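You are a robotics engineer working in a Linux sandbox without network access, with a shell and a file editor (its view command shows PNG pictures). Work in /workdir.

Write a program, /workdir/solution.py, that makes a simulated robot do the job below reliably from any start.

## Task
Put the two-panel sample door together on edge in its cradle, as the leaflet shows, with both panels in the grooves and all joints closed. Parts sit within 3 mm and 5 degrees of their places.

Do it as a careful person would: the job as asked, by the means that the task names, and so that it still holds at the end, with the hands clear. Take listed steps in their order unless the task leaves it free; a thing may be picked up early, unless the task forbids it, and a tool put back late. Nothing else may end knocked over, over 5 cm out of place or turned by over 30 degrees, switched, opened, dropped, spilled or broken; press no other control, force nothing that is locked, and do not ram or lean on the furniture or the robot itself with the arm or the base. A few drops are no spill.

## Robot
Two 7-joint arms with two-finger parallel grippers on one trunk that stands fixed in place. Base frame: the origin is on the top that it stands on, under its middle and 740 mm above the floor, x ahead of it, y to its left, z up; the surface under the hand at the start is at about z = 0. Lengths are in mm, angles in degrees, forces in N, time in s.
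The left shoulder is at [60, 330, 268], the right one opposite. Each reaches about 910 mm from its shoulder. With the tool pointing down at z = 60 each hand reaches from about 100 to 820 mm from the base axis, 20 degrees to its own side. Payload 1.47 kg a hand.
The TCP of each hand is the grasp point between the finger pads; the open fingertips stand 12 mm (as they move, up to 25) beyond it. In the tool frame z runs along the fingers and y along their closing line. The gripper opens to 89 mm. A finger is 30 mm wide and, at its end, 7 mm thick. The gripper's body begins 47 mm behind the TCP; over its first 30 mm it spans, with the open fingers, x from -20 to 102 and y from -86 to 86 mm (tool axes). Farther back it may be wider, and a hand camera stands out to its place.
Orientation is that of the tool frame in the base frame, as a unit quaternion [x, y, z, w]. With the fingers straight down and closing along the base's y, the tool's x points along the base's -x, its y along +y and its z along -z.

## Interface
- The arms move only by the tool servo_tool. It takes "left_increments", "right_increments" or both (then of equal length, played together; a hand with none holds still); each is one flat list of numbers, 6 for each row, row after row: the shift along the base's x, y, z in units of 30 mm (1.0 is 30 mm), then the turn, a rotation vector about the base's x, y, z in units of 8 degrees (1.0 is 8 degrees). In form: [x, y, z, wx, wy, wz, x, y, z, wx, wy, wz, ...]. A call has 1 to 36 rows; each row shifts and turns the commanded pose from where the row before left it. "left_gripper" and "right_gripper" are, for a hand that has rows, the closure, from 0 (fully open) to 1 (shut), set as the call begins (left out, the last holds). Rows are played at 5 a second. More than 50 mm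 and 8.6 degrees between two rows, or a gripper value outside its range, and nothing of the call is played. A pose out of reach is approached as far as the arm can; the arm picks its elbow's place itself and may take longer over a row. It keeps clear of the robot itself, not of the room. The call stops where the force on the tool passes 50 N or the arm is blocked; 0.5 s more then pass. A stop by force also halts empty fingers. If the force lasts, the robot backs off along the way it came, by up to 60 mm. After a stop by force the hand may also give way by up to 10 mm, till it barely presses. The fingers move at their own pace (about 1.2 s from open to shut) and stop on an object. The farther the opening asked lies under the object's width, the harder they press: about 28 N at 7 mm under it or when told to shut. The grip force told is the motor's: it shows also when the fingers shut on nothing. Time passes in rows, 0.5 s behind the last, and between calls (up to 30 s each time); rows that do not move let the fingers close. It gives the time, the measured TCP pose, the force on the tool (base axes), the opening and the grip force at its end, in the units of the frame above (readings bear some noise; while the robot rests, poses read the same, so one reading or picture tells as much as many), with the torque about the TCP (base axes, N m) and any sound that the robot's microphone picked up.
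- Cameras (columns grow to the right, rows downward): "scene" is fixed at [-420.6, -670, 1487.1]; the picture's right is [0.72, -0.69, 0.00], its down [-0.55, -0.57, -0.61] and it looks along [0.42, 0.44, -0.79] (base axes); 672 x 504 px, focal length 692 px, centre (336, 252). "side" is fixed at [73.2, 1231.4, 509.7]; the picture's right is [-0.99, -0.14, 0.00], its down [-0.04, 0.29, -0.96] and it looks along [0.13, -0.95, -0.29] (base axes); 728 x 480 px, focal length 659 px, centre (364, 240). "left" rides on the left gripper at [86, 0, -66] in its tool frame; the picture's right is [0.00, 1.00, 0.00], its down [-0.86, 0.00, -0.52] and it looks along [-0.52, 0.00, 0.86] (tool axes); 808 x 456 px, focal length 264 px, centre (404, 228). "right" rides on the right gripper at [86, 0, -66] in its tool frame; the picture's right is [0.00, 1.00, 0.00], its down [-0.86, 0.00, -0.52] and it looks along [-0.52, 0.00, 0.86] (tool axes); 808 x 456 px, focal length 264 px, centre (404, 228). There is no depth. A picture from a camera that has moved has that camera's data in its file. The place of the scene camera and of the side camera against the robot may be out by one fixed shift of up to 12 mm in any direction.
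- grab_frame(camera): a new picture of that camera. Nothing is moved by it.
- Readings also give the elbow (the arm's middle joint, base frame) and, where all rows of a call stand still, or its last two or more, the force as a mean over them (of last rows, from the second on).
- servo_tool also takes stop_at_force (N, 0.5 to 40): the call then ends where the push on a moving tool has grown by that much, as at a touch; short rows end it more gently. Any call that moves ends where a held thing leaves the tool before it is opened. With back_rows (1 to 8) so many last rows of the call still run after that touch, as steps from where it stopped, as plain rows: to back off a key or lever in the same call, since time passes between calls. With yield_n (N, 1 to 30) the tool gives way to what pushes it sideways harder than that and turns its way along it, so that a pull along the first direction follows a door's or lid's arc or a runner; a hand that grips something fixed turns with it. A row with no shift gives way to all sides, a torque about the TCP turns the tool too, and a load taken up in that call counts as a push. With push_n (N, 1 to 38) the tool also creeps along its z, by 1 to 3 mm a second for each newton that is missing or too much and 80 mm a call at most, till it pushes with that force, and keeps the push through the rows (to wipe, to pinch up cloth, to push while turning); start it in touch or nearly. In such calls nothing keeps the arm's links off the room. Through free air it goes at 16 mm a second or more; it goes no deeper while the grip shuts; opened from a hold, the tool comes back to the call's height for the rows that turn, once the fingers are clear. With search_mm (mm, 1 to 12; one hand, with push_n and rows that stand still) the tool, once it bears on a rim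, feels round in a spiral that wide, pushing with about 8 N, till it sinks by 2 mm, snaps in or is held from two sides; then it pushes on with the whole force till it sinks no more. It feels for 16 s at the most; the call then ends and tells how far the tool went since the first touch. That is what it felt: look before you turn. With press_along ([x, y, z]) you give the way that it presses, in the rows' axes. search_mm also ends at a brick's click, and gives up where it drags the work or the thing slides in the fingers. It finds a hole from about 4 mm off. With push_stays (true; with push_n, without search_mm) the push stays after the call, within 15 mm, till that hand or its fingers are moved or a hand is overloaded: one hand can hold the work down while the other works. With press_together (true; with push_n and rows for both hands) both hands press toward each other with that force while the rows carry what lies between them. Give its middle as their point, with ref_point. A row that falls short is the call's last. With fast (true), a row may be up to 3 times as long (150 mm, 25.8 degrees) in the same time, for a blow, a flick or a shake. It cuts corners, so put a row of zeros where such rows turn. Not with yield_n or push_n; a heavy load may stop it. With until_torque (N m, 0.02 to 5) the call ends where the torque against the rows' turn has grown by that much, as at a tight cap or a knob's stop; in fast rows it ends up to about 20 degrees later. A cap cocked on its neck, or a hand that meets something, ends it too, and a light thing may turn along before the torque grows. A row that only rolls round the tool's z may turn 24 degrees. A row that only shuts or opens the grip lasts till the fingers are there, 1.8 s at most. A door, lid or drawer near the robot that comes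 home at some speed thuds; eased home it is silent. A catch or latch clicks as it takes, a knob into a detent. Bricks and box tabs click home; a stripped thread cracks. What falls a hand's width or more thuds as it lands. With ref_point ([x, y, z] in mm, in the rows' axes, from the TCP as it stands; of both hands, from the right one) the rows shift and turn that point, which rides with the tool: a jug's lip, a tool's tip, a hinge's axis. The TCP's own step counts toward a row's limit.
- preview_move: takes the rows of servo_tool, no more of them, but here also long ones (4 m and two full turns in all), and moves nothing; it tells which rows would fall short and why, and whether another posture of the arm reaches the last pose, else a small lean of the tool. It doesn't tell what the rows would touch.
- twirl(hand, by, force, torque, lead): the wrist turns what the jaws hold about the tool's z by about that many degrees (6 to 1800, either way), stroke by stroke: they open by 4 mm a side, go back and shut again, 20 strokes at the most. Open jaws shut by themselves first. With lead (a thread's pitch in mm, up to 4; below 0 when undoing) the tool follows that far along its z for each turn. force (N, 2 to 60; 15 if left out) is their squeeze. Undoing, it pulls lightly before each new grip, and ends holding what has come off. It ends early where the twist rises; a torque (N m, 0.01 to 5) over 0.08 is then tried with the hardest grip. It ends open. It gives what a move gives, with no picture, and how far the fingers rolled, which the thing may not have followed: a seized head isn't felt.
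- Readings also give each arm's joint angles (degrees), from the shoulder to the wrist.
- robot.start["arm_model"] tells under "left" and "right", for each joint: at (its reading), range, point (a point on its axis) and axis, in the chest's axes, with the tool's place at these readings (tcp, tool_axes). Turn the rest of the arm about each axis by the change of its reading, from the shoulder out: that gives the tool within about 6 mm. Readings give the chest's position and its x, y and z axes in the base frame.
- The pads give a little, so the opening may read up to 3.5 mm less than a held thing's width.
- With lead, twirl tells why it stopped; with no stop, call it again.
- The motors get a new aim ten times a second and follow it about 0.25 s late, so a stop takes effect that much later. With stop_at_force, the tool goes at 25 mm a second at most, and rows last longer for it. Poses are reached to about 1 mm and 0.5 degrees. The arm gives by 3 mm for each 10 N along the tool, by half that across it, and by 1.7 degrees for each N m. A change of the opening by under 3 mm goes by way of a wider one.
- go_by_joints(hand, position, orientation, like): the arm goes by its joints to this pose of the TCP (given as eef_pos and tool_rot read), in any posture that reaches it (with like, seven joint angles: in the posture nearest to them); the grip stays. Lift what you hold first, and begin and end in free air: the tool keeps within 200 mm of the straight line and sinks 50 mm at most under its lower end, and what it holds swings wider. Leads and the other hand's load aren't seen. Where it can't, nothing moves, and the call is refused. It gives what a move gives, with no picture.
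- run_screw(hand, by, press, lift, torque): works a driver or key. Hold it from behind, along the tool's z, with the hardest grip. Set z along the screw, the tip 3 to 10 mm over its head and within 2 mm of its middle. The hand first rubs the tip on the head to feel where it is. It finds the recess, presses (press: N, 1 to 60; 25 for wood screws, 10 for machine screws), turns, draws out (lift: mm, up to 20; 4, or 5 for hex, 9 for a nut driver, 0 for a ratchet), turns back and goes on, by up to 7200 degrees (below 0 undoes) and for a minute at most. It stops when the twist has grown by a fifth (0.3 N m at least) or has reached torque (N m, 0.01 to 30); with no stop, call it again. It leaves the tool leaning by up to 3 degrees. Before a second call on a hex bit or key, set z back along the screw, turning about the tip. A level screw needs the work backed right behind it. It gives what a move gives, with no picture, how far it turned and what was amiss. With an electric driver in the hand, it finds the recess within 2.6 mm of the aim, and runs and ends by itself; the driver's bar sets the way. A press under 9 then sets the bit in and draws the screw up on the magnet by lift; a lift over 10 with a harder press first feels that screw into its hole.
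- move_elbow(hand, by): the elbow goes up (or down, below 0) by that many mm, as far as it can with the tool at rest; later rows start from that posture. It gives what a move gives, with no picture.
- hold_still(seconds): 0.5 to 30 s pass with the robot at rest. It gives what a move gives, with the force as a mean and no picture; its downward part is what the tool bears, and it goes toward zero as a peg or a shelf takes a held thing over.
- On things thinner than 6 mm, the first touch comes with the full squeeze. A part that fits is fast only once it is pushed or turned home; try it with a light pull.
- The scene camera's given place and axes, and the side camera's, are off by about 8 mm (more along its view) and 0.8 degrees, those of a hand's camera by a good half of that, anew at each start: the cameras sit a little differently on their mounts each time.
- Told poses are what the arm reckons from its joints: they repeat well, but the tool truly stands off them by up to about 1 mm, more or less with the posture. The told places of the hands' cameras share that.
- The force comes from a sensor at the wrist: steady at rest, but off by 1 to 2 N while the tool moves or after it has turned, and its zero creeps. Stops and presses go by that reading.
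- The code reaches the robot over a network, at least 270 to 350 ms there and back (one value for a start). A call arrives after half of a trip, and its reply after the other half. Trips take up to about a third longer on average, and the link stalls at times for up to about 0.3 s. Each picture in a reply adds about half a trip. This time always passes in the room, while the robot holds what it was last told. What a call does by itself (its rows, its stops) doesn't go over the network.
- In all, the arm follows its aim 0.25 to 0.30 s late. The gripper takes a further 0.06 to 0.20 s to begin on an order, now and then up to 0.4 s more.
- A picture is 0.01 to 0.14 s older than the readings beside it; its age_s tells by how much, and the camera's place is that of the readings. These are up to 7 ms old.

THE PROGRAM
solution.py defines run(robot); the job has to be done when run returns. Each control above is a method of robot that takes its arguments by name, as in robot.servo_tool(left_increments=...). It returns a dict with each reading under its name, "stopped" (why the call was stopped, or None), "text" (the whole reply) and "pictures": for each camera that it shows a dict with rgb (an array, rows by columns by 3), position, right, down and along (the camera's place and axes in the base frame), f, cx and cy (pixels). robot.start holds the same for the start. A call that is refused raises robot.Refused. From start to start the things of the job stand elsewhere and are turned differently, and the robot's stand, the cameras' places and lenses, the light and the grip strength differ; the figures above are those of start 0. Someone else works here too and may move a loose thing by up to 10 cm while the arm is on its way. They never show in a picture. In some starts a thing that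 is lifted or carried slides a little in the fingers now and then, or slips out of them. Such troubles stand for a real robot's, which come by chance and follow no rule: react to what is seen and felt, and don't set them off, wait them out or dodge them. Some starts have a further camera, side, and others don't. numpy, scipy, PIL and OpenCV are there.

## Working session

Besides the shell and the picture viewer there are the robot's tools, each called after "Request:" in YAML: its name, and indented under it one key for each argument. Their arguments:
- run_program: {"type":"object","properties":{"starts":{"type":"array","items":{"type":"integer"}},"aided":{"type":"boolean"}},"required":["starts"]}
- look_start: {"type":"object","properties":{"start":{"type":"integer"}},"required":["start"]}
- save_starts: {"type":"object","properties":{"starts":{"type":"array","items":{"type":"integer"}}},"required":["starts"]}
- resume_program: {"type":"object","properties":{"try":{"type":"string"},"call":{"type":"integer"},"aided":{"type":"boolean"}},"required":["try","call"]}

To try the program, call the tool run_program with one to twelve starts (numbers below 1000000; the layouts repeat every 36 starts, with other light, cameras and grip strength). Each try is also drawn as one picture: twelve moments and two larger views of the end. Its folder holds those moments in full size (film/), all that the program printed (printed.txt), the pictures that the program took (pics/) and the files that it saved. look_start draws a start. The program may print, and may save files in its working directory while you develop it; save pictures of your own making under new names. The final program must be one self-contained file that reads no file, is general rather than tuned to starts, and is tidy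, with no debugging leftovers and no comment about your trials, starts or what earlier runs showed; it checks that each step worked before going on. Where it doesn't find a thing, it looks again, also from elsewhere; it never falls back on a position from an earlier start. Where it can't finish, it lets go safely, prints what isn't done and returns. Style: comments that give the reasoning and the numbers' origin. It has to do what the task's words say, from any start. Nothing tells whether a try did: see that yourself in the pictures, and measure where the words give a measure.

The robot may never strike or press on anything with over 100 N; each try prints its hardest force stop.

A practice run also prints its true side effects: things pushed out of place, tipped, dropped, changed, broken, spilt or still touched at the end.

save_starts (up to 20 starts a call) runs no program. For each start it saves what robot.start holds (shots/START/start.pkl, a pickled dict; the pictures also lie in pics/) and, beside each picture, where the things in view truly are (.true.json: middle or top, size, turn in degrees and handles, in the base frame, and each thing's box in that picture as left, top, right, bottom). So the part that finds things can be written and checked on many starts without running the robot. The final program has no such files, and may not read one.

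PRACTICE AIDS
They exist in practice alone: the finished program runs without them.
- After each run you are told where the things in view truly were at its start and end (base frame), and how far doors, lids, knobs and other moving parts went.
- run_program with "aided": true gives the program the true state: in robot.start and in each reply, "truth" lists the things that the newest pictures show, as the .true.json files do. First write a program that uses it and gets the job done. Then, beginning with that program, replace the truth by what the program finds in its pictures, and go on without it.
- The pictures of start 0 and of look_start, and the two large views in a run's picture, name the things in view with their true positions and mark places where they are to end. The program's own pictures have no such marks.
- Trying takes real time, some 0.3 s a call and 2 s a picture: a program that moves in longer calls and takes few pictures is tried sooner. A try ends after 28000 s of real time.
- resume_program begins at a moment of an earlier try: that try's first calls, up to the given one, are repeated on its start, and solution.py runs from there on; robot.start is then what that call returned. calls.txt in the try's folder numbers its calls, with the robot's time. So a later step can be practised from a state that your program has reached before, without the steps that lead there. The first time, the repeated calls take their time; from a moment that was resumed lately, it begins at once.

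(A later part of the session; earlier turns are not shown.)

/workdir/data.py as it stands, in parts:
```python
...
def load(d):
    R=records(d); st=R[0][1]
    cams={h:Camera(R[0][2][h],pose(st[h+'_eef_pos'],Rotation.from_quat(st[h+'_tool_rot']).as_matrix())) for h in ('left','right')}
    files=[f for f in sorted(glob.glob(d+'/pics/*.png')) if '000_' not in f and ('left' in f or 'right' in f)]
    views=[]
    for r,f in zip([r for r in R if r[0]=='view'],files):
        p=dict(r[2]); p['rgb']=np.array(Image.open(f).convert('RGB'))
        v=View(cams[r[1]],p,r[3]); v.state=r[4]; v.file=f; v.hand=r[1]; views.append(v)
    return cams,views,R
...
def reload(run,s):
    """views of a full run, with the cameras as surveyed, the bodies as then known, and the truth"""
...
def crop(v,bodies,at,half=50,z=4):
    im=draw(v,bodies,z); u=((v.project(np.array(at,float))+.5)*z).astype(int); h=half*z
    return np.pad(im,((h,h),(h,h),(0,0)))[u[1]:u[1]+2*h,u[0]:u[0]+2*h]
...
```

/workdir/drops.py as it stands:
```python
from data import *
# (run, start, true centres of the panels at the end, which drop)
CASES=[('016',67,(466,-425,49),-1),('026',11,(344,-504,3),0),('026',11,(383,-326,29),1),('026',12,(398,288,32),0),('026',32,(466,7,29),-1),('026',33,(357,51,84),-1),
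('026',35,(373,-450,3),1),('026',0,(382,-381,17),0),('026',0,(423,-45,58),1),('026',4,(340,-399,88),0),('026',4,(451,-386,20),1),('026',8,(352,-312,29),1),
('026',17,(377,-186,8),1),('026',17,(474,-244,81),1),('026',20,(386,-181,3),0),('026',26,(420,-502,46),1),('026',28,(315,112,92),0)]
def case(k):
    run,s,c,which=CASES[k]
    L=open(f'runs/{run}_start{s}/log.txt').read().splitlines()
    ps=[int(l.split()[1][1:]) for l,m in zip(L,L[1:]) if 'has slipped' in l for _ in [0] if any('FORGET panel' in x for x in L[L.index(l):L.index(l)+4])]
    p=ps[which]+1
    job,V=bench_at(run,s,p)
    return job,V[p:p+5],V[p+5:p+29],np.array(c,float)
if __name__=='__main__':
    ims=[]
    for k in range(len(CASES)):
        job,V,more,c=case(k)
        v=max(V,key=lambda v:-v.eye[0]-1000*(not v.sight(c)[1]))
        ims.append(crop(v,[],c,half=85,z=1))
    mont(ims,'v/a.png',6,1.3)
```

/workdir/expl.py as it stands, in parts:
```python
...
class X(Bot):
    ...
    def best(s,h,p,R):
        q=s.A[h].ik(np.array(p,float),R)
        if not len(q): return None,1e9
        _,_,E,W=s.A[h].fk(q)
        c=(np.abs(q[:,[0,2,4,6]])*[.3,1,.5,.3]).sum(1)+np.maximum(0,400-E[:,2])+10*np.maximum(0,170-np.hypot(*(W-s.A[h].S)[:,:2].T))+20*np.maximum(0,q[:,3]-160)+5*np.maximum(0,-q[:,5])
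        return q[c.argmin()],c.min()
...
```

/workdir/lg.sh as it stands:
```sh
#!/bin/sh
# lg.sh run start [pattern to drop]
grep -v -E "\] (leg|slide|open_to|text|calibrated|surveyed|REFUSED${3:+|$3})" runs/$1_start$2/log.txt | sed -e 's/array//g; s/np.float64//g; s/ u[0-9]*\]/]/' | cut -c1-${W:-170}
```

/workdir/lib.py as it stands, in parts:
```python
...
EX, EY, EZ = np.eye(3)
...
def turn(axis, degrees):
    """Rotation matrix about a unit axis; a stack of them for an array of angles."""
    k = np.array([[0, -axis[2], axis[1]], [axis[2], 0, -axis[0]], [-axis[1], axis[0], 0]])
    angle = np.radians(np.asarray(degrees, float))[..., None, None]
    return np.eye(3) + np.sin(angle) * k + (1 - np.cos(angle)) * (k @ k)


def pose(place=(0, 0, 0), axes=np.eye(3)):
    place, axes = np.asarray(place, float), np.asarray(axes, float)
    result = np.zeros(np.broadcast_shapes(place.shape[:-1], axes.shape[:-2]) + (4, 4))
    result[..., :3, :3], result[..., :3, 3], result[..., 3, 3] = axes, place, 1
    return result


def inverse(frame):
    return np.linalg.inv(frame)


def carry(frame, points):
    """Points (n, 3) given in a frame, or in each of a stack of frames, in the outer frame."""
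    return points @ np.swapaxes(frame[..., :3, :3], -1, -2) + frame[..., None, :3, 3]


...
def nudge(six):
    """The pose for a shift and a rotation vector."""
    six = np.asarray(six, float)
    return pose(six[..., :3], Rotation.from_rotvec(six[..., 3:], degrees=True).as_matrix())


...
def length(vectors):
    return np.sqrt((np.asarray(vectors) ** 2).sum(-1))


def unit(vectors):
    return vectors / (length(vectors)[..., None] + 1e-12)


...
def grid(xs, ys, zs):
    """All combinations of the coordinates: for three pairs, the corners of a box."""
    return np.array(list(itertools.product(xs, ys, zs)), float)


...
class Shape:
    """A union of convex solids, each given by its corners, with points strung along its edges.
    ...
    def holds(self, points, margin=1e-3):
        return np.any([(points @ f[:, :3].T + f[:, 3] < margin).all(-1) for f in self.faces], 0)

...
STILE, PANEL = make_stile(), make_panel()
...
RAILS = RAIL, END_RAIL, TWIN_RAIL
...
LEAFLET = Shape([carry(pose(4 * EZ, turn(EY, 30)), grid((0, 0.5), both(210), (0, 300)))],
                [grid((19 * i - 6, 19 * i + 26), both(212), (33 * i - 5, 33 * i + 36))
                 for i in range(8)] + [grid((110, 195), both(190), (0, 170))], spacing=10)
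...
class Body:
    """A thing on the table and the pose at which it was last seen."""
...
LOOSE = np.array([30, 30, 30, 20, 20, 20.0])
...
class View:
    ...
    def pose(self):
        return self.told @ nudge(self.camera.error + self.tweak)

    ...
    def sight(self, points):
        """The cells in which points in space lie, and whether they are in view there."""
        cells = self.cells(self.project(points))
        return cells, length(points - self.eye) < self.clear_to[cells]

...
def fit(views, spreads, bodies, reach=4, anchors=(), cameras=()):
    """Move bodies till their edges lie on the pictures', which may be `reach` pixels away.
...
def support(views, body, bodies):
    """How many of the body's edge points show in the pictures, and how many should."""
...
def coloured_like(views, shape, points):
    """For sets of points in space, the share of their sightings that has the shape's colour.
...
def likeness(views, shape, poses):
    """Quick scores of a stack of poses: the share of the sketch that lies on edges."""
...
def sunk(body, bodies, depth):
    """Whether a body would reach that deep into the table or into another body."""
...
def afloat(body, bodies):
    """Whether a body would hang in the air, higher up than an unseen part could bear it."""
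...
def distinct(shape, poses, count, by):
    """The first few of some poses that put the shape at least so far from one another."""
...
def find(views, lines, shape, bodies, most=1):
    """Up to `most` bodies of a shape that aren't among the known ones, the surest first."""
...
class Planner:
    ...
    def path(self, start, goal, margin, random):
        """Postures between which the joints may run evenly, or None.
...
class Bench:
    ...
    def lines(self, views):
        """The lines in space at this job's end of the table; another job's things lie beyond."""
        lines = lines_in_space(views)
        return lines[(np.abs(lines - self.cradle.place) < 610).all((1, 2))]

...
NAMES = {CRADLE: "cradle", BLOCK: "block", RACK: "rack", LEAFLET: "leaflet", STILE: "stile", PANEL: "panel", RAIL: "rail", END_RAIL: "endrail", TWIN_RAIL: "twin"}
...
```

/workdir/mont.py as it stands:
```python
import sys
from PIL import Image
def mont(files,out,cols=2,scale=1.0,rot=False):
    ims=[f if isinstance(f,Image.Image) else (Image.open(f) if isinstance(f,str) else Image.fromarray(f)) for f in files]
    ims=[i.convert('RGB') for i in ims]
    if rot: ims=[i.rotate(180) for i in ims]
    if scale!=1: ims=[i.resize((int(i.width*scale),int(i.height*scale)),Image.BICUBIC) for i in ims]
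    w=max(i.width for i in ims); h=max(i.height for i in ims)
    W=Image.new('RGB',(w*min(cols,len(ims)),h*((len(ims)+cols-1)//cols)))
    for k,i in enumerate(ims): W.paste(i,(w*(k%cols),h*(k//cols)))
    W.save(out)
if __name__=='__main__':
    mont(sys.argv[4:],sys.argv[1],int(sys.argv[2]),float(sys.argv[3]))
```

View /workdir/v/a.png

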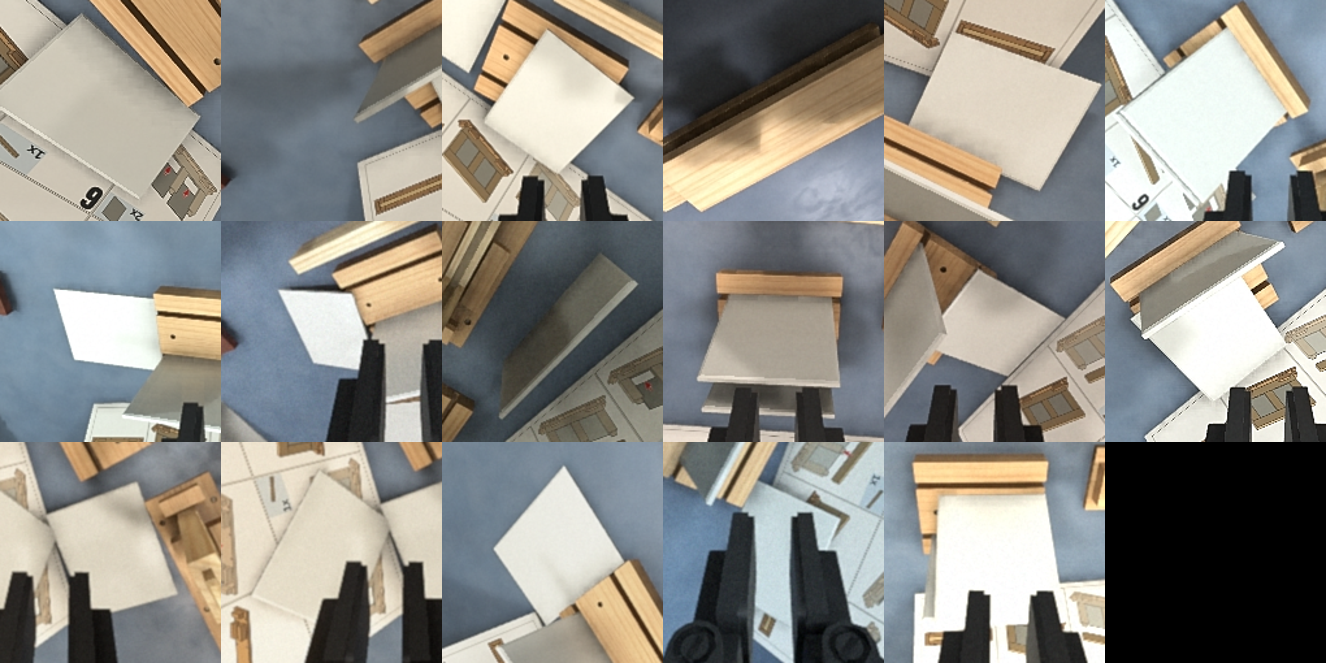

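```bash
cd /workdir && cat > t11.py <<'E'
from drops import *
from multiprocessing import Pool
def truepose(k,V,bodies,c):
    f=f'meas/drop{k}.pkl'
    if os.path.exists(f): return pickle.load(open(f,'rb'))
    P=pose(c,Rotation.random(12000,0).as_matrix())
    P=P[(P[:,2,:3]@PANEL.corners.T).min(1)+c[2]>-8]
    P=np.r_[P,pose(c,turn(EZ,np.arange(0,180,2))@turn(EY,90))]
    P=distinct(PANEL,P[np.argsort(-likeness(V,PANEL,P))],10,6); best=[]
    for p in P:
        rng=np.random.default_rng(0); pool=p[None]
        for sc in (1,.4,.15):
            pool=np.r_[pool,pool[np.arange(300)%len(pool)]@nudge(rng.normal(size=(300,6))*(1,1,1,4,4,4)*sc)]
            pool=pool[np.argsort(-likeness(V,PANEL,pool))][:5]
        b=Body(PANEL,pool[0]); fit(V,{b:LOOSE},bodies,2); s,e=support(V,b,bodies); best.append((s-.3*e,b.pose))
    p=max(best,key=first)[1]; pickle.dump(p,open(f,'wb')); return p
def one(k):
    job,V,more,c=case(k); b=job.bench; bodies=b.bodies
    T=Body(PANEL,truepose(k,V+more[:12],bodies,c)); s,e=support(V,T,bodies)
    t=time.time(); lines=b.lines(V)
    on=PANEL.holds(carry(inverse(T.pose),lines.reshape(-1,3)),4).reshape(-1,2).all(1)
    core=grid(*np.linspace(PANEL.low,PANEL.high,5)[[1,3]].T)
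    F=find(V,lines,PANEL,bodies)
    return f"{k} {CASES[k][1]} off{length(T.place-c):.0f} tilt{np.degrees(np.arccos(abs(T.pose[2,0]))):.0f} share{s/(e+1):.2f}/{e} like{likeness(V,PANEL,T.pose[None])[0]:.2f} lines{np.flatnonzero(on)[:4]}/{len(lines)} col{coloured_like(V,PANEL,carry(T.pose,core)):.2f} sunk{[NAMES[o.shape] for o in bodies if sunk(T,[o],2.5)]} afl{afloat(T,bodies)*1} found{[(int(length(x.place-c)),round(float(x.share),2)) for x in F]} {time.time()-t:.0f}s"
if __name__=='__main__':
    with Pool(2) as p:
        for r in p.imap(one,[int(a) for a in sys.argv[1:]] or range(len(CASES))): print(r,flush=True)
E
python3 t11.py; W=150 ./lg.sh 026 12 "doubt|grooves|watcher|recheck" | sed -n '/INJECTED/,+22p'
```

```text
0 67 off1 tilt55 share0.89/1058 like0.72 lines[11 15 43 55]/247 col1.00 sunk['leaflet'] afl0 found[] 4s
1 11 off5 tilt7 share0.07/763 like0.20 lines[]/243 col0.00 sunk['cradle', 'leaflet', 'block', 'rack', 'panel', 'stile', 'stile', 'endrail', 'endrail', 'twin'] afl0 found[] 6s
2 11 off2 tilt0 share0.84/1248 like0.79 lines[ 2  3  5 18]/208 col1.00 sunk['leaflet'] afl0 found[(183, 0.86)] 4s
3 12 off4 tilt34 share0.15/677 like0.09 lines[]/173 col0.28 sunk['cradle', 'leaflet', 'stile'] afl0 found[(467, 0.64)] 3s
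4 32 off1 tilt29 share0.80/1031 like0.66 lines[17 20 31 35]/269 col1.00 sunk['leaflet'] afl0 found[] 5s
5 33 off2 tilt60 share0.82/954 like0.71 lines[ 9 10 14 18]/228 col1.00 sunk[] afl0 found[(3, 0.85)] 5s
6 35 off2 tilt1 share0.88/883 like0.72 lines[  5   6  20 143]/228 col1.00 sunk[] afl0 found[(1, 0.88)] 5s
7 0 off1 tilt13 share0.79/1085 like0.68 lines[ 6  7 26 28]/154 col1.00 sunk['leaflet'] afl0 found[] 4s
8 0 off1 tilt90 share0.91/1083 like0.59 lines[28 31 73 91]/224 col1.00 sunk[] afl0 found[(1, 0.9)] 4s
9 4 off1 tilt76 share0.80/980 like0.69 lines[ 8 10 19 33]/228 col1.00 sunk[] afl0 found[(1, 0.85)] 4s
10 4 off2 tilt14 share0.87/1055 like0.73 lines[ 1  2  9 29]/234 col1.00 sunk['leaflet'] afl0 found[] 4s
11 8 off0 tilt0 share0.86/959 like0.72 lines[  2  18  34 121]/296 col1.00 sunk['leaflet'] afl0 found[] 5s
12 17 off0 tilt3 share0.81/1089 like0.77 lines[ 7 14 17 40]/238 col1.00 sunk['leaflet'] afl0 found[] 6s
13 17 off1 tilt60 share0.70/689 like0.63 lines[ 21  60  77 157]/238 col1.00 sunk['leaflet'] afl0 found[] 7s
14 20 off2 tilt1 share0.86/914 like0.69 lines[ 5 15 38 79]/183 col1.00 sunk[] afl0 found[(1, 0.86)] 6s
15 26 off2 tilt51 share0.78/817 like0.71 lines[22 26 38 54]/212 col1.00 sunk['leaflet'] afl0 found[] 6s
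16 28 off1 tilt65 share0.80/1107 like0.66 lines[22 30 89 91]/198 col1.00 sunk['panel'] afl0 found[] 5s
[c323 p77 t704] INJECTED 0.67 [415.33 271.1 302.72]
[c325 p77 t707] TROUBLE a part has slipped out of the fingers
[c326 p77 t708] FORGET panel [415.23 270.82 302.52]
[c341 p82 t739] FORGET endrail [324.54 322.83 121.62]
[c341 p82 t739] searched [([415.23, 270.82])] ('panel', ([321.1, 150.1, 78.9])) ('stile', ([325.3, 470.4, 34.4])) ('stile', ([230.8, 231. , 22.1])) ('
[c378 p94 t821] FORGET twin [325.32 470.35 121.78]
[c378 p94 t821] searched [] ('panel', ([321.1, 150.1, 78.9])) ('stile', ([325.3, 470.4, 34.4])) ('stile', ([230.8, 231. , 22.1])) ('endrail', ([324.9,
[c395 p99 t872] searched [([325.32, 470.35])] ('panel', ([321.1, 150.1, 78.9])) ('stile', ([325.3, 470.4, 34.4])) ('stile', ([230.8, 231. , 22.1])) ('
[c432 p111 t945] searched [] ('panel', ([321.1, 150.1, 78.9])) ('stile', ([325.3, 470.4, 34.4])) ('stile', ([230.8, 231. , 22.1])) ('endrail', ([324.9
[c448 p115 t991] == advance middle rail endrail [318.09 324.28 122.72] in the way t 991.50
[c456 p117 t1008] pick left cost 4.31 tcp [-19.36 0. -44.87] z [0.87 0. 0.5 ] width 45.00 to [190. 740. 10.] 69.00 69.00
[c490 p124 t1089] searched [([190. , 740.26])] ('panel', ([321.1, 150.1, 78.9])) ('stile', ([325.3, 470.4, 34.4])) ('stile', ([230.8, 231. , 22.1])) (
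[c527 p136 t1161] searched [] ('panel', ([321.1, 150.1, 78.9])) ('stile', ([325.3, 470.4, 34.4])) ('stile', ([230.8, 231. , 22.1])) ('endrail', ([324.
[c567 p148 t1247] searched [] ('panel', ([321.1, 150.1, 78.9])) ('stile', ([325.3, 470.4, 34.4])) ('stile', ([230.8, 231. , 22.1])) ('endrail', ([324.
[c567 p148 t1247] == advance middle rail twin [320.07 471.51 122.47] wanted t 1247.60
[c578 p150 t1280] pick left cost 1.28 tcp [ 0. 0. -58.15] z [0. 0. 1.] width 19.00 to [325. 470. 122.] 43.00 43.00
[c596 p154 t1319] held 2 moved [ 0.14 -0.25 -0.19 0.09 -0.07 0.11] share 0.90 shown [1 1 1 1 1 1] [-0.01 -0.21 0.02 0.03 0.01 -0.01] [-0.49 0.35 0.31 
[c598 p154 t1327] inserted [ 0.36 0.14 0.21 0.14 -0.06 -0.14]
[c608 p158 t1338] seated [-0.09 0.36 -0. 0.04 -0.04 -0.07] [615. 684.]
[c648 p170 t1413] searched [] ('panel', ([321.1, 150.1, 78.9])) ('stile', ([325.3, 470.4, 34.4])) ('stile', ([230.8, 231. , 22.1])) ('endrail', ([324.
[c688 p182 t1505] searched [] ('panel', ([321.1, 150.1, 78.9])) ('stile', ([325.3, 470.4, 34.4])) ('stile', ([230.8, 231. , 22.1])) ('endrail', ([324.
[c688 p182 t1505] == advance right end rail endrail [190. 740.26 9.5 ] wanted t 1505.50
[c696 p184 t1535] pick left cost 5.66 tcp [-18.46 0. -49.73] z [0.71 0. 0.71] width 45.00 to [325. 323. 122.] 69.00 69.00
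```

```bash
cd /workdir && python3 - <<'E'
from data import *
cams,V=reload('026',12)
for i in (77,78,80,82,90,99,115,150,186):
    t=V[i].truth; t=t['things'] if isinstance(t,dict) else t
    print(i,[(x['name'][:4]+x['name'][-4:],x['centre']) for x in t if 280<x['centre'][0]<520 and 200<x['centre'][1]<520])
mont([crop(V[i],[b for b in V[78].bodies if b.shape in RAILS],(340,380,100),half=110,z=2) for i in (78,80,82)],'v/a.png',3)
E
```

```text
77 [('grootile', [325.0, 470.0, 35.0]), ('twinrail', [325.0, 470.0, 122.0]), ('doorrail', [325.0, 323.0, 122.0])]
78 [('grootile', [324.0, 470.0, 35.0]), ('twinrail', [320.0, 470.0, 122.0]), ('doorrail', [317.0, 323.0, 123.0]), ('smalanel', [381.0, 285.0, 52.0])]
80 [('grootile', [324.0, 470.0, 35.0]), ('twinrail', [320.0, 470.0, 122.0]), ('doorrail', [317.0, 323.0, 123.0]), ('smalanel', [381.0, 285.0, 52.0])]
82 [('grootile', [324.0, 470.0, 35.0]), ('twinrail', [320.0, 470.0, 122.0]), ('doorrail', [317.0, 323.0, 123.0]), ('smalanel', [381.0, 285.0, 52.0])]
90 [('grootile', [324.0, 470.0, 35.0]), ('twinrail', [320.0, 470.0, 122.0]), ('doorrail', [317.0, 323.0, 123.0]), ('smalanel', [381.0, 285.0, 52.0])]
99 [('grootile', [324.0, 470.0, 35.0]), ('twinrail', [320.0, 470.0, 122.0]), ('doorrail', [317.0, 323.0, 123.0]), ('smalanel', [381.0, 285.0, 52.0])]
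115 [('grootile', [324.0, 470.0, 35.0]), ('twinrail', [320.0, 470.0, 122.0]), ('doorrail', [317.0, 323.0, 123.0]), ('smalanel', [381.0, 285.0, 52.0])]
150 [('grootile', [325.0, 470.0, 35.0]), ('twinrail', [325.0, 470.0, 122.0]), ('smalanel', [373.0, 284.0, 38.0])]
186 [('grootile', [325.0, 470.0, 35.0]), ('twinrail', [325.0, 471.0, 122.0]), ('smalanel', [373.0, 283.0, 38.0])]
```

View /workdir/v/a.png

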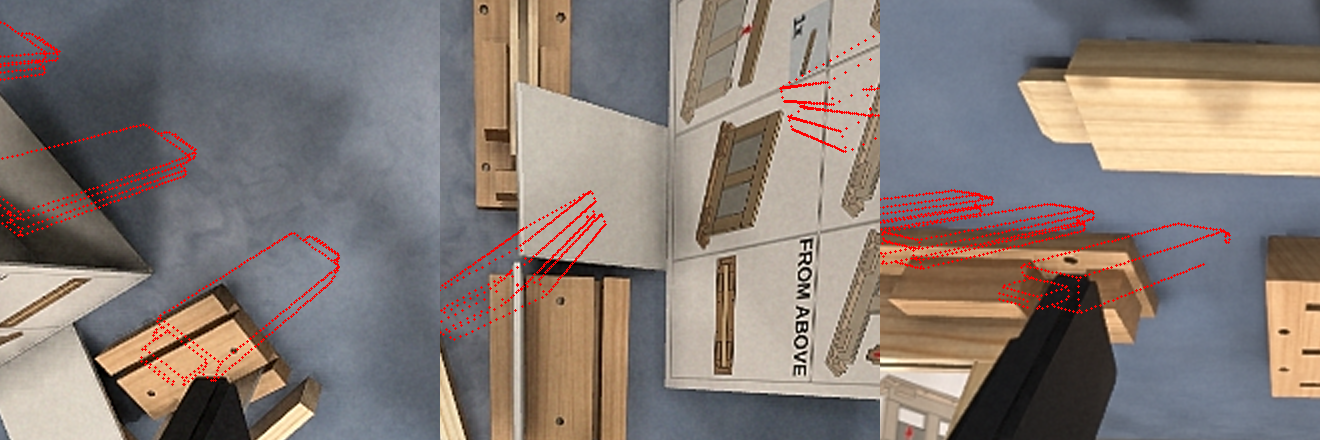

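```bash
cd /workdir && sed -i "s|files=\[f for f in sorted(glob.glob(d+'/pics/\*.png')) if '000_' not in f|files=[f for f in sorted(glob.glob(d+'/pics/*.png'),key=lambda f:int(f.split('/')[-1].split('_')[0])) if '/000_' not in f|" data.py && grep -n "boxes" src/*.py t*.py mock.py | grep -v "^src/1" | cut -c1-150; cat t2.py; rm meas/drop1.pkl meas/drop3.pkl; sed -i "s/(344,-504,3),0)/(344,-504,3),1)/" drops.py; python3 - <<'E'
from data import *
cams,V=reload('026',12)
B=V[78].bodies; L=[b for b in B if b.shape is LEAFLET][0]
c=carry(L.pose,np.array([[100,0,100.]]))[0]
idx=sorted(range(12,200),key=lambda i:-abs(unit(V[i].eye-c)@L.pose[:3,1])*V[i].sight(c)[1])
ims=[]
for i in (idx[0],idx[8],78):
    ims.append(crop(V[i],[Body(Shape([grid(*zip(*b))],spacing=8),L.pose) for b in LEAFLET.boxes[-1:]],c,half=200,z=1))
mont(ims,'v/a.png',3)
E
```

```text
src/2_vision.py:423:                   for low, high in b.shape.boxes)
src/3_arm.py:3:# room, so every move is first checked here, with the arm as balls and the room as boxes.
src/3_arm.py:73:    """The table top and a list of boxes, each as (pose, low corner, high corner)."""
src/3_arm.py:75:    def __init__(self, boxes):
src/3_arm.py:76:        self.boxes = [(inverse(where @ pose((low + high) / 2)), (high - low) / 2)
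src/3_arm.py:77:                      for where, low, high in boxes]
src/3_arm.py:87:        for to_box, half in self.boxes:
src/5_bench.py:45:                                   if body not in without for box in body.shape.boxes])
src/6_grasp.py:50:    boxes, found = [(pose(), *box) for box in shape.boxes], []
src/6_grasp.py:52:    for (i, (low, high)), axis in itertools.product(enumerate(shape.boxes), axes):
src/6_grasp.py:57:            good = ((Room(boxes).gap(moved(tools, PALM_BALLS), table=-FAR) > 8)
src/6_grasp.py:58:                    & (Room(boxes[:i]).gap(moved(tools, finger_balls(width)), table=-FAR) > 2))
mock.py:25:        g=Room([(b.pose,*x) for b in s.true if b not in hs for x in b.shape.boxes]).gap(np.r_[moved(s.tool(h),hand_balls(s.open[h])),s.arm[
mock.py:34:                room=Room([(o.pose,*x) for o in s.true if o is not b for x in o.shape.boxes])
mock.py:53:                    width=2*np.abs(rel[1,:3])@b.shape.boxes[0][1] if np.abs(rel[1,:3]).max()<.97 else 2*b.shape.boxes[0][1][np.abs(rel[1,:3
from data import *
import lib
from multiprocessing import Pool
class R: Refused=Exception
def one(s):
    lib.log=lambda *a:None; t0=time.time()
    cams,views,_=load(survey_dir(s)); r=R(); r.start=pickle.load(open(f'shots/{s}/start.pkl','rb')); b=Bench(r)
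    for h in b.hands: h.camera=cams[h.name]; h.slide=lambda *a:None
    b.look_over=lambda j:[] if j else views[:12]; b.look_round=lambda *a:[]
    b.survey(); B=b.bodies; T=truth(s); o='%2d c%s'%(s,(B[0].place-true_cradle(s))[:2].round(1))
    for sh,n,nm in ((LEAFLET,1,'leaflet'),(STILE,2,'stile'),(BLOCK,1,''),(RACK,1,''),(PANEL,2,'primed'),(RAIL,3,'rail')):
        f=b.having(sh)
        ref=np.array([t['centre'] for t in T if nm in t['name']]) if nm else true_cradle(s)[None]+((30,-320,0) if sh is RACK else (49,300,0))
        o+='|'+('' if len(f)==n else ' MISSING'+NAMES[sh])
        o+=' '.join('%d(%d)'%(length(ref-(carry(x.pose,np.array([[97,0,133.]]))[0] if sh is LEAFLET else x.place)).min(),x.share*10) for x in f)
    pickle.dump(([(NAMES[x.shape],x.pose) for x in B],{h:c.error for h,c in cams.items()}),open(f'meas/found{s}.pkl','wb'))
    return o+' %ds'%(time.time()-t0)
S=[int(a) for a in sys.argv[1:]] or range(36)
with Pool(2) as p:
    for r in p.imap(one,S): print(r,flush=True)
```

View /workdir/v/a.png

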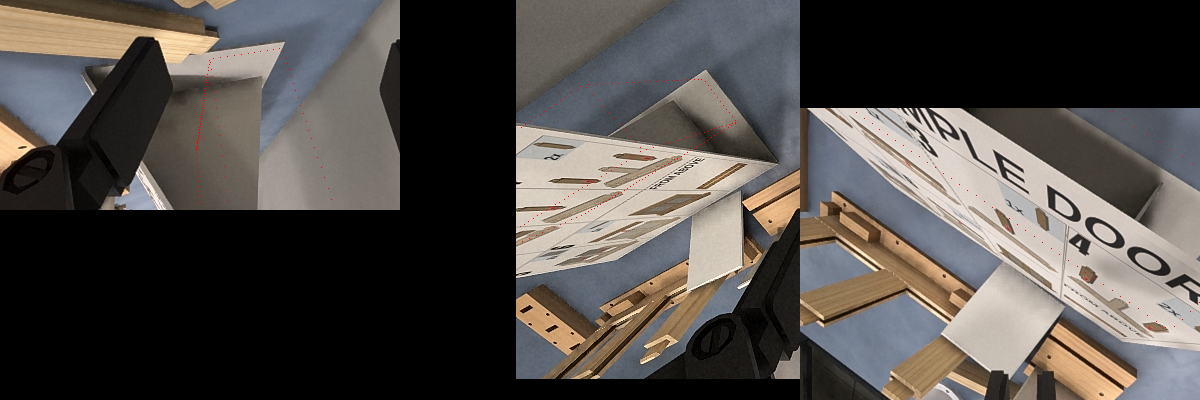

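```bash
cd /workdir && ls && wc -l src/* && cat build.py && cat src/1_geometry.py
```

```text
base.py
build.py
data.py
drops.py
e.py
ed.py
expl.py
keep
kin.py
lg.sh
lib.py
meas
mkresume.py
mock.py
mont.py
pics
runs
shots
solution.py
src
start0
t1.py
t10.py
t11.py
t2.py
t3.py
t4.py
t5.py
t6.py
t7.py
t8.py
t9.py
tr.sh
v
x.py
x_inject.py
x_lay.py
x_state.py
x_survey.py
x_util.py
   271 src/1_geometry.py
   546 src/2_vision.py
   310 src/3_arm.py
   179 src/4_robot.py
   251 src/5_bench.py
   153 src/6_grasp.py
   373 src/7_job.py
    53 src/9_dev.py
  2136 total
import sys,glob,re
final='final' in sys.argv
extra=[a for a in sys.argv[1:] if a.endswith('.py')]
parts=[open(f).read().rstrip('\n') for f in sorted(glob.glob('/workdir/src/*.py')) if not (final and f.endswith('dev.py'))]
text='\n\n\n'.join(parts)+'\n'
if final: text=''.join(l for l in text.splitlines(True) if not l.rstrip().endswith('# DEV'))
else: open('/workdir/lib.py','w').write(text)
for e in extra: text+='\n\n'+open(e).read()
if 'lib' not in sys.argv: open('/workdir/solution.py','w').write(text)
compile(text,'solution.py','exec')
"""Put the two-panel sample door together in its cradle."""
import contextlib
import itertools
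from collections import namedtuple
from functools import cache, cached_property
from operator import itemgetter

import cv2
import numpy as np
from scipy.optimize import least_squares
from scipy.sparse.csgraph import dijkstra
from scipy.spatial import ConvexHull
from scipy.spatial.transform import Rotation


# ----------------------------------------------------------------------------------------------
# Geometry. Lengths are in mm and angles in degrees; a pose is a 4 x 4 matrix.
# ----------------------------------------------------------------------------------------------

EX, EY, EZ = np.eye(3)
FAR = 2000      # beyond all that matters
first = itemgetter(0)


def turn(axis, degrees):
    """Rotation matrix about a unit axis; a stack of them for an array of angles."""
    k = np.array([[0, -axis[2], axis[1]], [axis[2], 0, -axis[0]], [-axis[1], axis[0], 0]])
    angle = np.radians(np.asarray(degrees, float))[..., None, None]
    return np.eye(3) + np.sin(angle) * k + (1 - np.cos(angle)) * (k @ k)


def pose(place=(0, 0, 0), axes=np.eye(3)):
    place, axes = np.asarray(place, float), np.asarray(axes, float)
    result = np.zeros(np.broadcast_shapes(place.shape[:-1], axes.shape[:-2]) + (4, 4))
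    result[..., :3, :3], result[..., :3, 3], result[..., 3, 3] = axes, place, 1
    return result


def inverse(frame):
    return np.linalg.inv(frame)


def carry(frame, points):
    """Points (n, 3) given in a frame, or in each of a stack of frames, in the outer frame."""
    return points @ np.swapaxes(frame[..., :3, :3], -1, -2) + frame[..., None, :3, 3]


def shifted(frame, by):
    return pose(by) @ frame


def nudge(six):
    """The pose for a shift and a rotation vector."""
    six = np.asarray(six, float)
    return pose(six[..., :3], Rotation.from_rotvec(six[..., 3:], degrees=True).as_matrix())


def difference(start, end):
    """Shift and rotation vector, in the outer frame's axes, that lead from one pose to another."""
    spin = Rotation.from_matrix(end[:3, :3] @ start[:3, :3].T).as_rotvec(degrees=True)
    return np.r_[end[:3, 3] - start[:3, 3], spin]


def between(start, end, share):
    """The pose at that share of the straight way from one pose to another."""
    step = nudge(share * difference(start, end))
    return pose(start[:3, 3] + step[:3, 3], step[:3, :3] @ start[:3, :3])


def length(vectors):
    return np.sqrt((np.asarray(vectors) ** 2).sum(-1))


def unit(vectors):
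    return vectors / (length(vectors)[..., None] + 1e-12)


def apart(start, end):
    """Distance and angle between two poses."""
    six = difference(start, end)
    return length(six[:3]), length(six[3:])


def wrap(degrees):
    return (degrees + 180) % 360 - 180


def both(half):
    return -half, half


def grid(xs, ys, zs):
    """All combinations of the coordinates: for three pairs, the corners of a box."""
    return np.array(list(itertools.product(xs, ys, zs)), float)


def bearing(azimuth, elevation):
    return turn(EZ, azimuth) @ turn(EY, -elevation) @ EX


class Shape:
    """A union of convex solids, each given by its corners, with points strung along its edges.

    boxes: corner sets whose bounds stand for the shape in collision checks.
    half_turns: the axes about which a half turn leaves the shape as it was.
    """

    def __init__(self, solids, boxes=None, half_turns=(), spacing=4):
        self.corners = np.concatenate(solids)
        self.low, self.high = self.corners.min(0), self.corners.max(0)
        self.bounds = np.c_[np.r_[np.eye(3), -np.eye(3)], np.r_[-self.high, self.low]]
        self.boxes = [(box.min(0), box.max(0)) for box in boxes or solids]
        self.twins = [pose()] + [pose(axes=turn(axis, 180)) for axis in half_turns]
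        self.faces = [np.unique(ConvexHull(s).equations.round(5), axis=0) for s in solids]
        self.edges = []
        for solid, faces in zip(solids, self.faces):
            lies_on = np.abs(solid @ faces[:, :3].T + faces[:, 3]) < 0.02
            for i, j in itertools.combinations(range(len(solid)), 2):
                if (lies_on[i] & lies_on[j]).sum() >= 2 and length(solid[j] - solid[i]) > 5:
                    self.edges.append(solid[[i, j]])
        samples = [self._sample_edge(*edge, spacing) for edge in self.edges]
        self.points, self.tangents, self.outward = map(np.concatenate, zip(*samples))
        self.probes = np.r_[self.points, self.points[self.holds(self.points / 2)] / 2]

    def _sample_edge(self, a, b, spacing):
        """Points of a solid's edge at which the whole shape has an edge too.

        A small ring round the point tells: on a flat face half of it lies in the air.
        """
        count, tangent = max(1, round(length(b - a) / spacing)), unit(b - a)
        points = a + np.outer((np.arange(count) + 0.5) / count, b - a)
        ring = turn(tangent, np.arange(0, 360, 5)) @ unit(np.cross(tangent, (0.3, 0.5, 0.8)))
        in_air = ~self.holds(points[:, None] + 0.1 * ring)
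        keep = in_air.any(1) & (np.abs(in_air.sum(1) - 36) > 2)
        return points[keep], np.tile(tangent, (keep.sum(), 1)), unit(in_air @ ring)[keep]

    @cached_property
    def ridges(self):
        """The long outer edges, once for each direction that a half turn doesn't repeat."""
        hull, kept = np.unique(ConvexHull(self.corners).equations.round(5), axis=0), []
        for edge in self.edges + [edge[::-1] for edge in self.edges]:
            outer = (np.abs(edge @ hull[:, :3].T + hull[:, 3]) < 0.02).all(0).sum() >= 2
            if outer and length(edge[1] - edge[0]) > 100 and not any(
                    length(carry(twin, edge) - old).max() < 5 for twin in self.twins for old in kept):
                kept.append(edge)
        return kept

    @cached_property
    def sketch(self):
        """For quick tries: 70 of the edge points, their tangents, and a table of which of them
        show from each of 9 x 9 x 9 directions."""
        index = np.linspace(0, len(self.points) - 1, 70).astype(int)
        lifted = (self.points + 0.2 * self.outward)[index]
        eyes = 5000 * unit(grid(*[range(-4, 5)] * 3))
        shows = np.array([~self.hides(eye, lifted) for eye in eyes])
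        return self.points[index], self.tangents[index], shows

    def holds(self, points, margin=1e-3):
        return np.any([(points @ f[:, :3].T + f[:, 3] < margin).all(-1) for f in self.faces], 0)

    def hides(self, eye, points):
        """Which lines of sight from the eye to the points pass through the shape."""
        def cuts(faces, ends):
            rate = faces[:, :3] @ (ends - eye).T + 1e-12
            share = -(faces[:, :3] @ eye + faces[:, 3])[:, None] / rate
            enters = np.where(rate < 0, share, 0).max(0, initial=0)
            return enters < np.where(rate > 0, share, 1).min(0, initial=1)

        hidden = cuts(self.bounds, points)
        if hidden.any():
            hidden[hidden] = np.any([cuts(faces, points[hidden]) for faces in self.faces], 0)
        return hidden


# ----------------------------------------------------------------------------------------------
# The kit. All sizes were measured in close pictures of it, to about 0.2 mm. In each part's own
# frame x runs through the door's thickness, y along the stiles and z along the rails.
# ----------------------------------------------------------------------------------------------

HALF_THICK, HALF_WIDE = 9.5, 22.5       # stiles and rails are cut from 19 x 45 stock
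HALF_GROOVE, GROOVE_DEPTH = 3.65, 8.0
STILE_END, RAIL_PITCH = 170.0, 147.5    # from the stile's middle to its end and outer mortises
SHOULDER, TENON_TIP = 65.0, 86.0        # from the rail's middle
HALF_PANEL = np.array([3.0, 58.0, 72.0])
CRADLE_FLOOR, CHEEK_TOP = 12.0, 36.0


def make_cradle():
    """A board with two pairs of cheeks and two end stops, each with a 3 x 6 lead-in."""
    solids = [grid(both(37.5), both(195), (0, CRADLE_FLOOR))]
    cheek = np.r_[grid([9.9], (85, 145), (CRADLE_FLOOR, 30)), grid([12.9], (85, 145), [CHEEK_TOP]),
                  grid([30], (85, 145), (CRADLE_FLOOR, CHEEK_TOP))]
    stop = np.r_[grid(both(22), [170.5], (CRADLE_FLOOR, 28)), grid(both(22), [173.5], [34]),
                 grid(both(22), [190], (CRADLE_FLOOR, 34))]
    for end in both(1):
        solids += [cheek * (-1, end, 1), cheek * (1, end, 1), stop * (1, end, 1)]
    return Shape(solids, half_turns=[EZ], spacing=6)


def make_slotted_block():
    cuts = (-90, -63.7), (-56.3, -3.7), (3.7, 56.3), (63.7, 90)
    solids = [grid(both(90), side, (0, 26)) for side in ((-35, -15), (15, 35))]
    solids += [grid(xs, both(15), (0, 26)) for xs in cuts]
    return Shape(solids, [np.concatenate(solids)], [EZ], spacing=6)


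def make_rack():
    solids = [grid(xs, both(70), (6, 26)) for xs in ((-58, -35.8), both(28.2), (35.8, 58))]
    solids.append(grid(both(58), both(70), (0, 6)))
    return Shape(solids, half_turns=[EZ], spacing=6)


def make_stile():
    """The groove opens toward +z; it holds three mortises, 30 long and 24 deep."""
    last, groove, wide = RAIL_PITCH + 15, both(HALF_GROOVE), both(HALF_WIDE)
    solids = [grid(groove, both(last), (-HALF_WIDE, HALF_WIDE - 24))]
    for side in both(1):
        solids += [grid((HALF_GROOVE, HALF_THICK), both(STILE_END), wide) * (side, 1, 1),
                   grid(groove, (last, STILE_END), wide) * (1, side, 1),
                   grid(groove, (15, last - 30), (HALF_WIDE - 24, HALF_WIDE - GROOVE_DEPTH))
                   * (1, side, 1)]
    return Shape(solids, [np.concatenate(solids)], [EZ])


def make_rail(grooved_sides, half_turns):
    """grooved_sides: the signs of y at which the rail's edge has a groove."""
    long = both(SHOULDER)
    core = [side * (HALF_WIDE - GROOVE_DEPTH * (side in grooved_sides)) for side in both(1)]
    face = grid((HALF_GROOVE, HALF_THICK), both(HALF_WIDE), long)
    body = [face, face * (-1, 1, 1), grid(both(HALF_GROOVE), core, long)]
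    tenon = np.r_[grid(both(3.3), both(14.6), (SHOULDER, TENON_TIP - 4)),
                  grid(both(1.6), both(12.5), [TENON_TIP])]
    tenons = [tenon, tenon * (1, 1, -1)]
    return Shape(body + tenons, [np.concatenate(body)] + tenons, half_turns, spacing=3)


def make_panel():
    """A board whose edges are eased from 6 to 3.6 over their last 2."""
    thick, wide, tall = HALF_PANEL
    solid = np.r_[grid(both(thick), both(wide - 2), both(tall - 2)),
                  grid(both(1.8), both(wide), both(tall))]
    return Shape([solid], half_turns=[EX, EY, EZ], spacing=3)


CRADLE, BLOCK, RACK = make_cradle(), make_slotted_block(), make_rack()
RACK_SLOTS = [pose((x, 0, 6 + HALF_PANEL[2])) for x in both(32)]
STILE, PANEL = make_stile(), make_panel()
RAIL = make_rail((), [EX, EY, EZ])      # any rail, as long as its grooves haven't been seen
END_RAIL, TWIN_RAIL = make_rail((1,), [EY]), make_rail((-1, 1), [EX, EY, EZ])
RAILS = RAIL, END_RAIL, TWIN_RAIL
# The leaflet is an A3 board that leans back by 30 degrees; its frame lies at its lower edge.
# A flight of boxes covers the board, and one more the prop behind its middle.
LEAFLET = Shape([carry(pose(4 * EZ, turn(EY, 30)), grid((0, 0.5), both(210), (0, 300)))],
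                [grid((19 * i - 6, 19 * i + 26), both(212), (33 * i - 5, 33 * i + 36))
                 for i in range(8)] + [grid((110, 195), both(190), (0, 170))], spacing=10)
FIXTURES = CRADLE, BLOCK, RACK, LEAFLET


class Body:
    """A thing on the table and the pose at which it was last seen."""

    def __init__(self, shape, where):
        self.shape, self.pose = shape, where
        self.grooves = np.zeros(2)      # rails: evidence of a groove at -y and at +y

    @property
    def place(self):
        return self.pose[:3, 3]

    def points(self):
        return carry(self.pose, self.shape.points)
```

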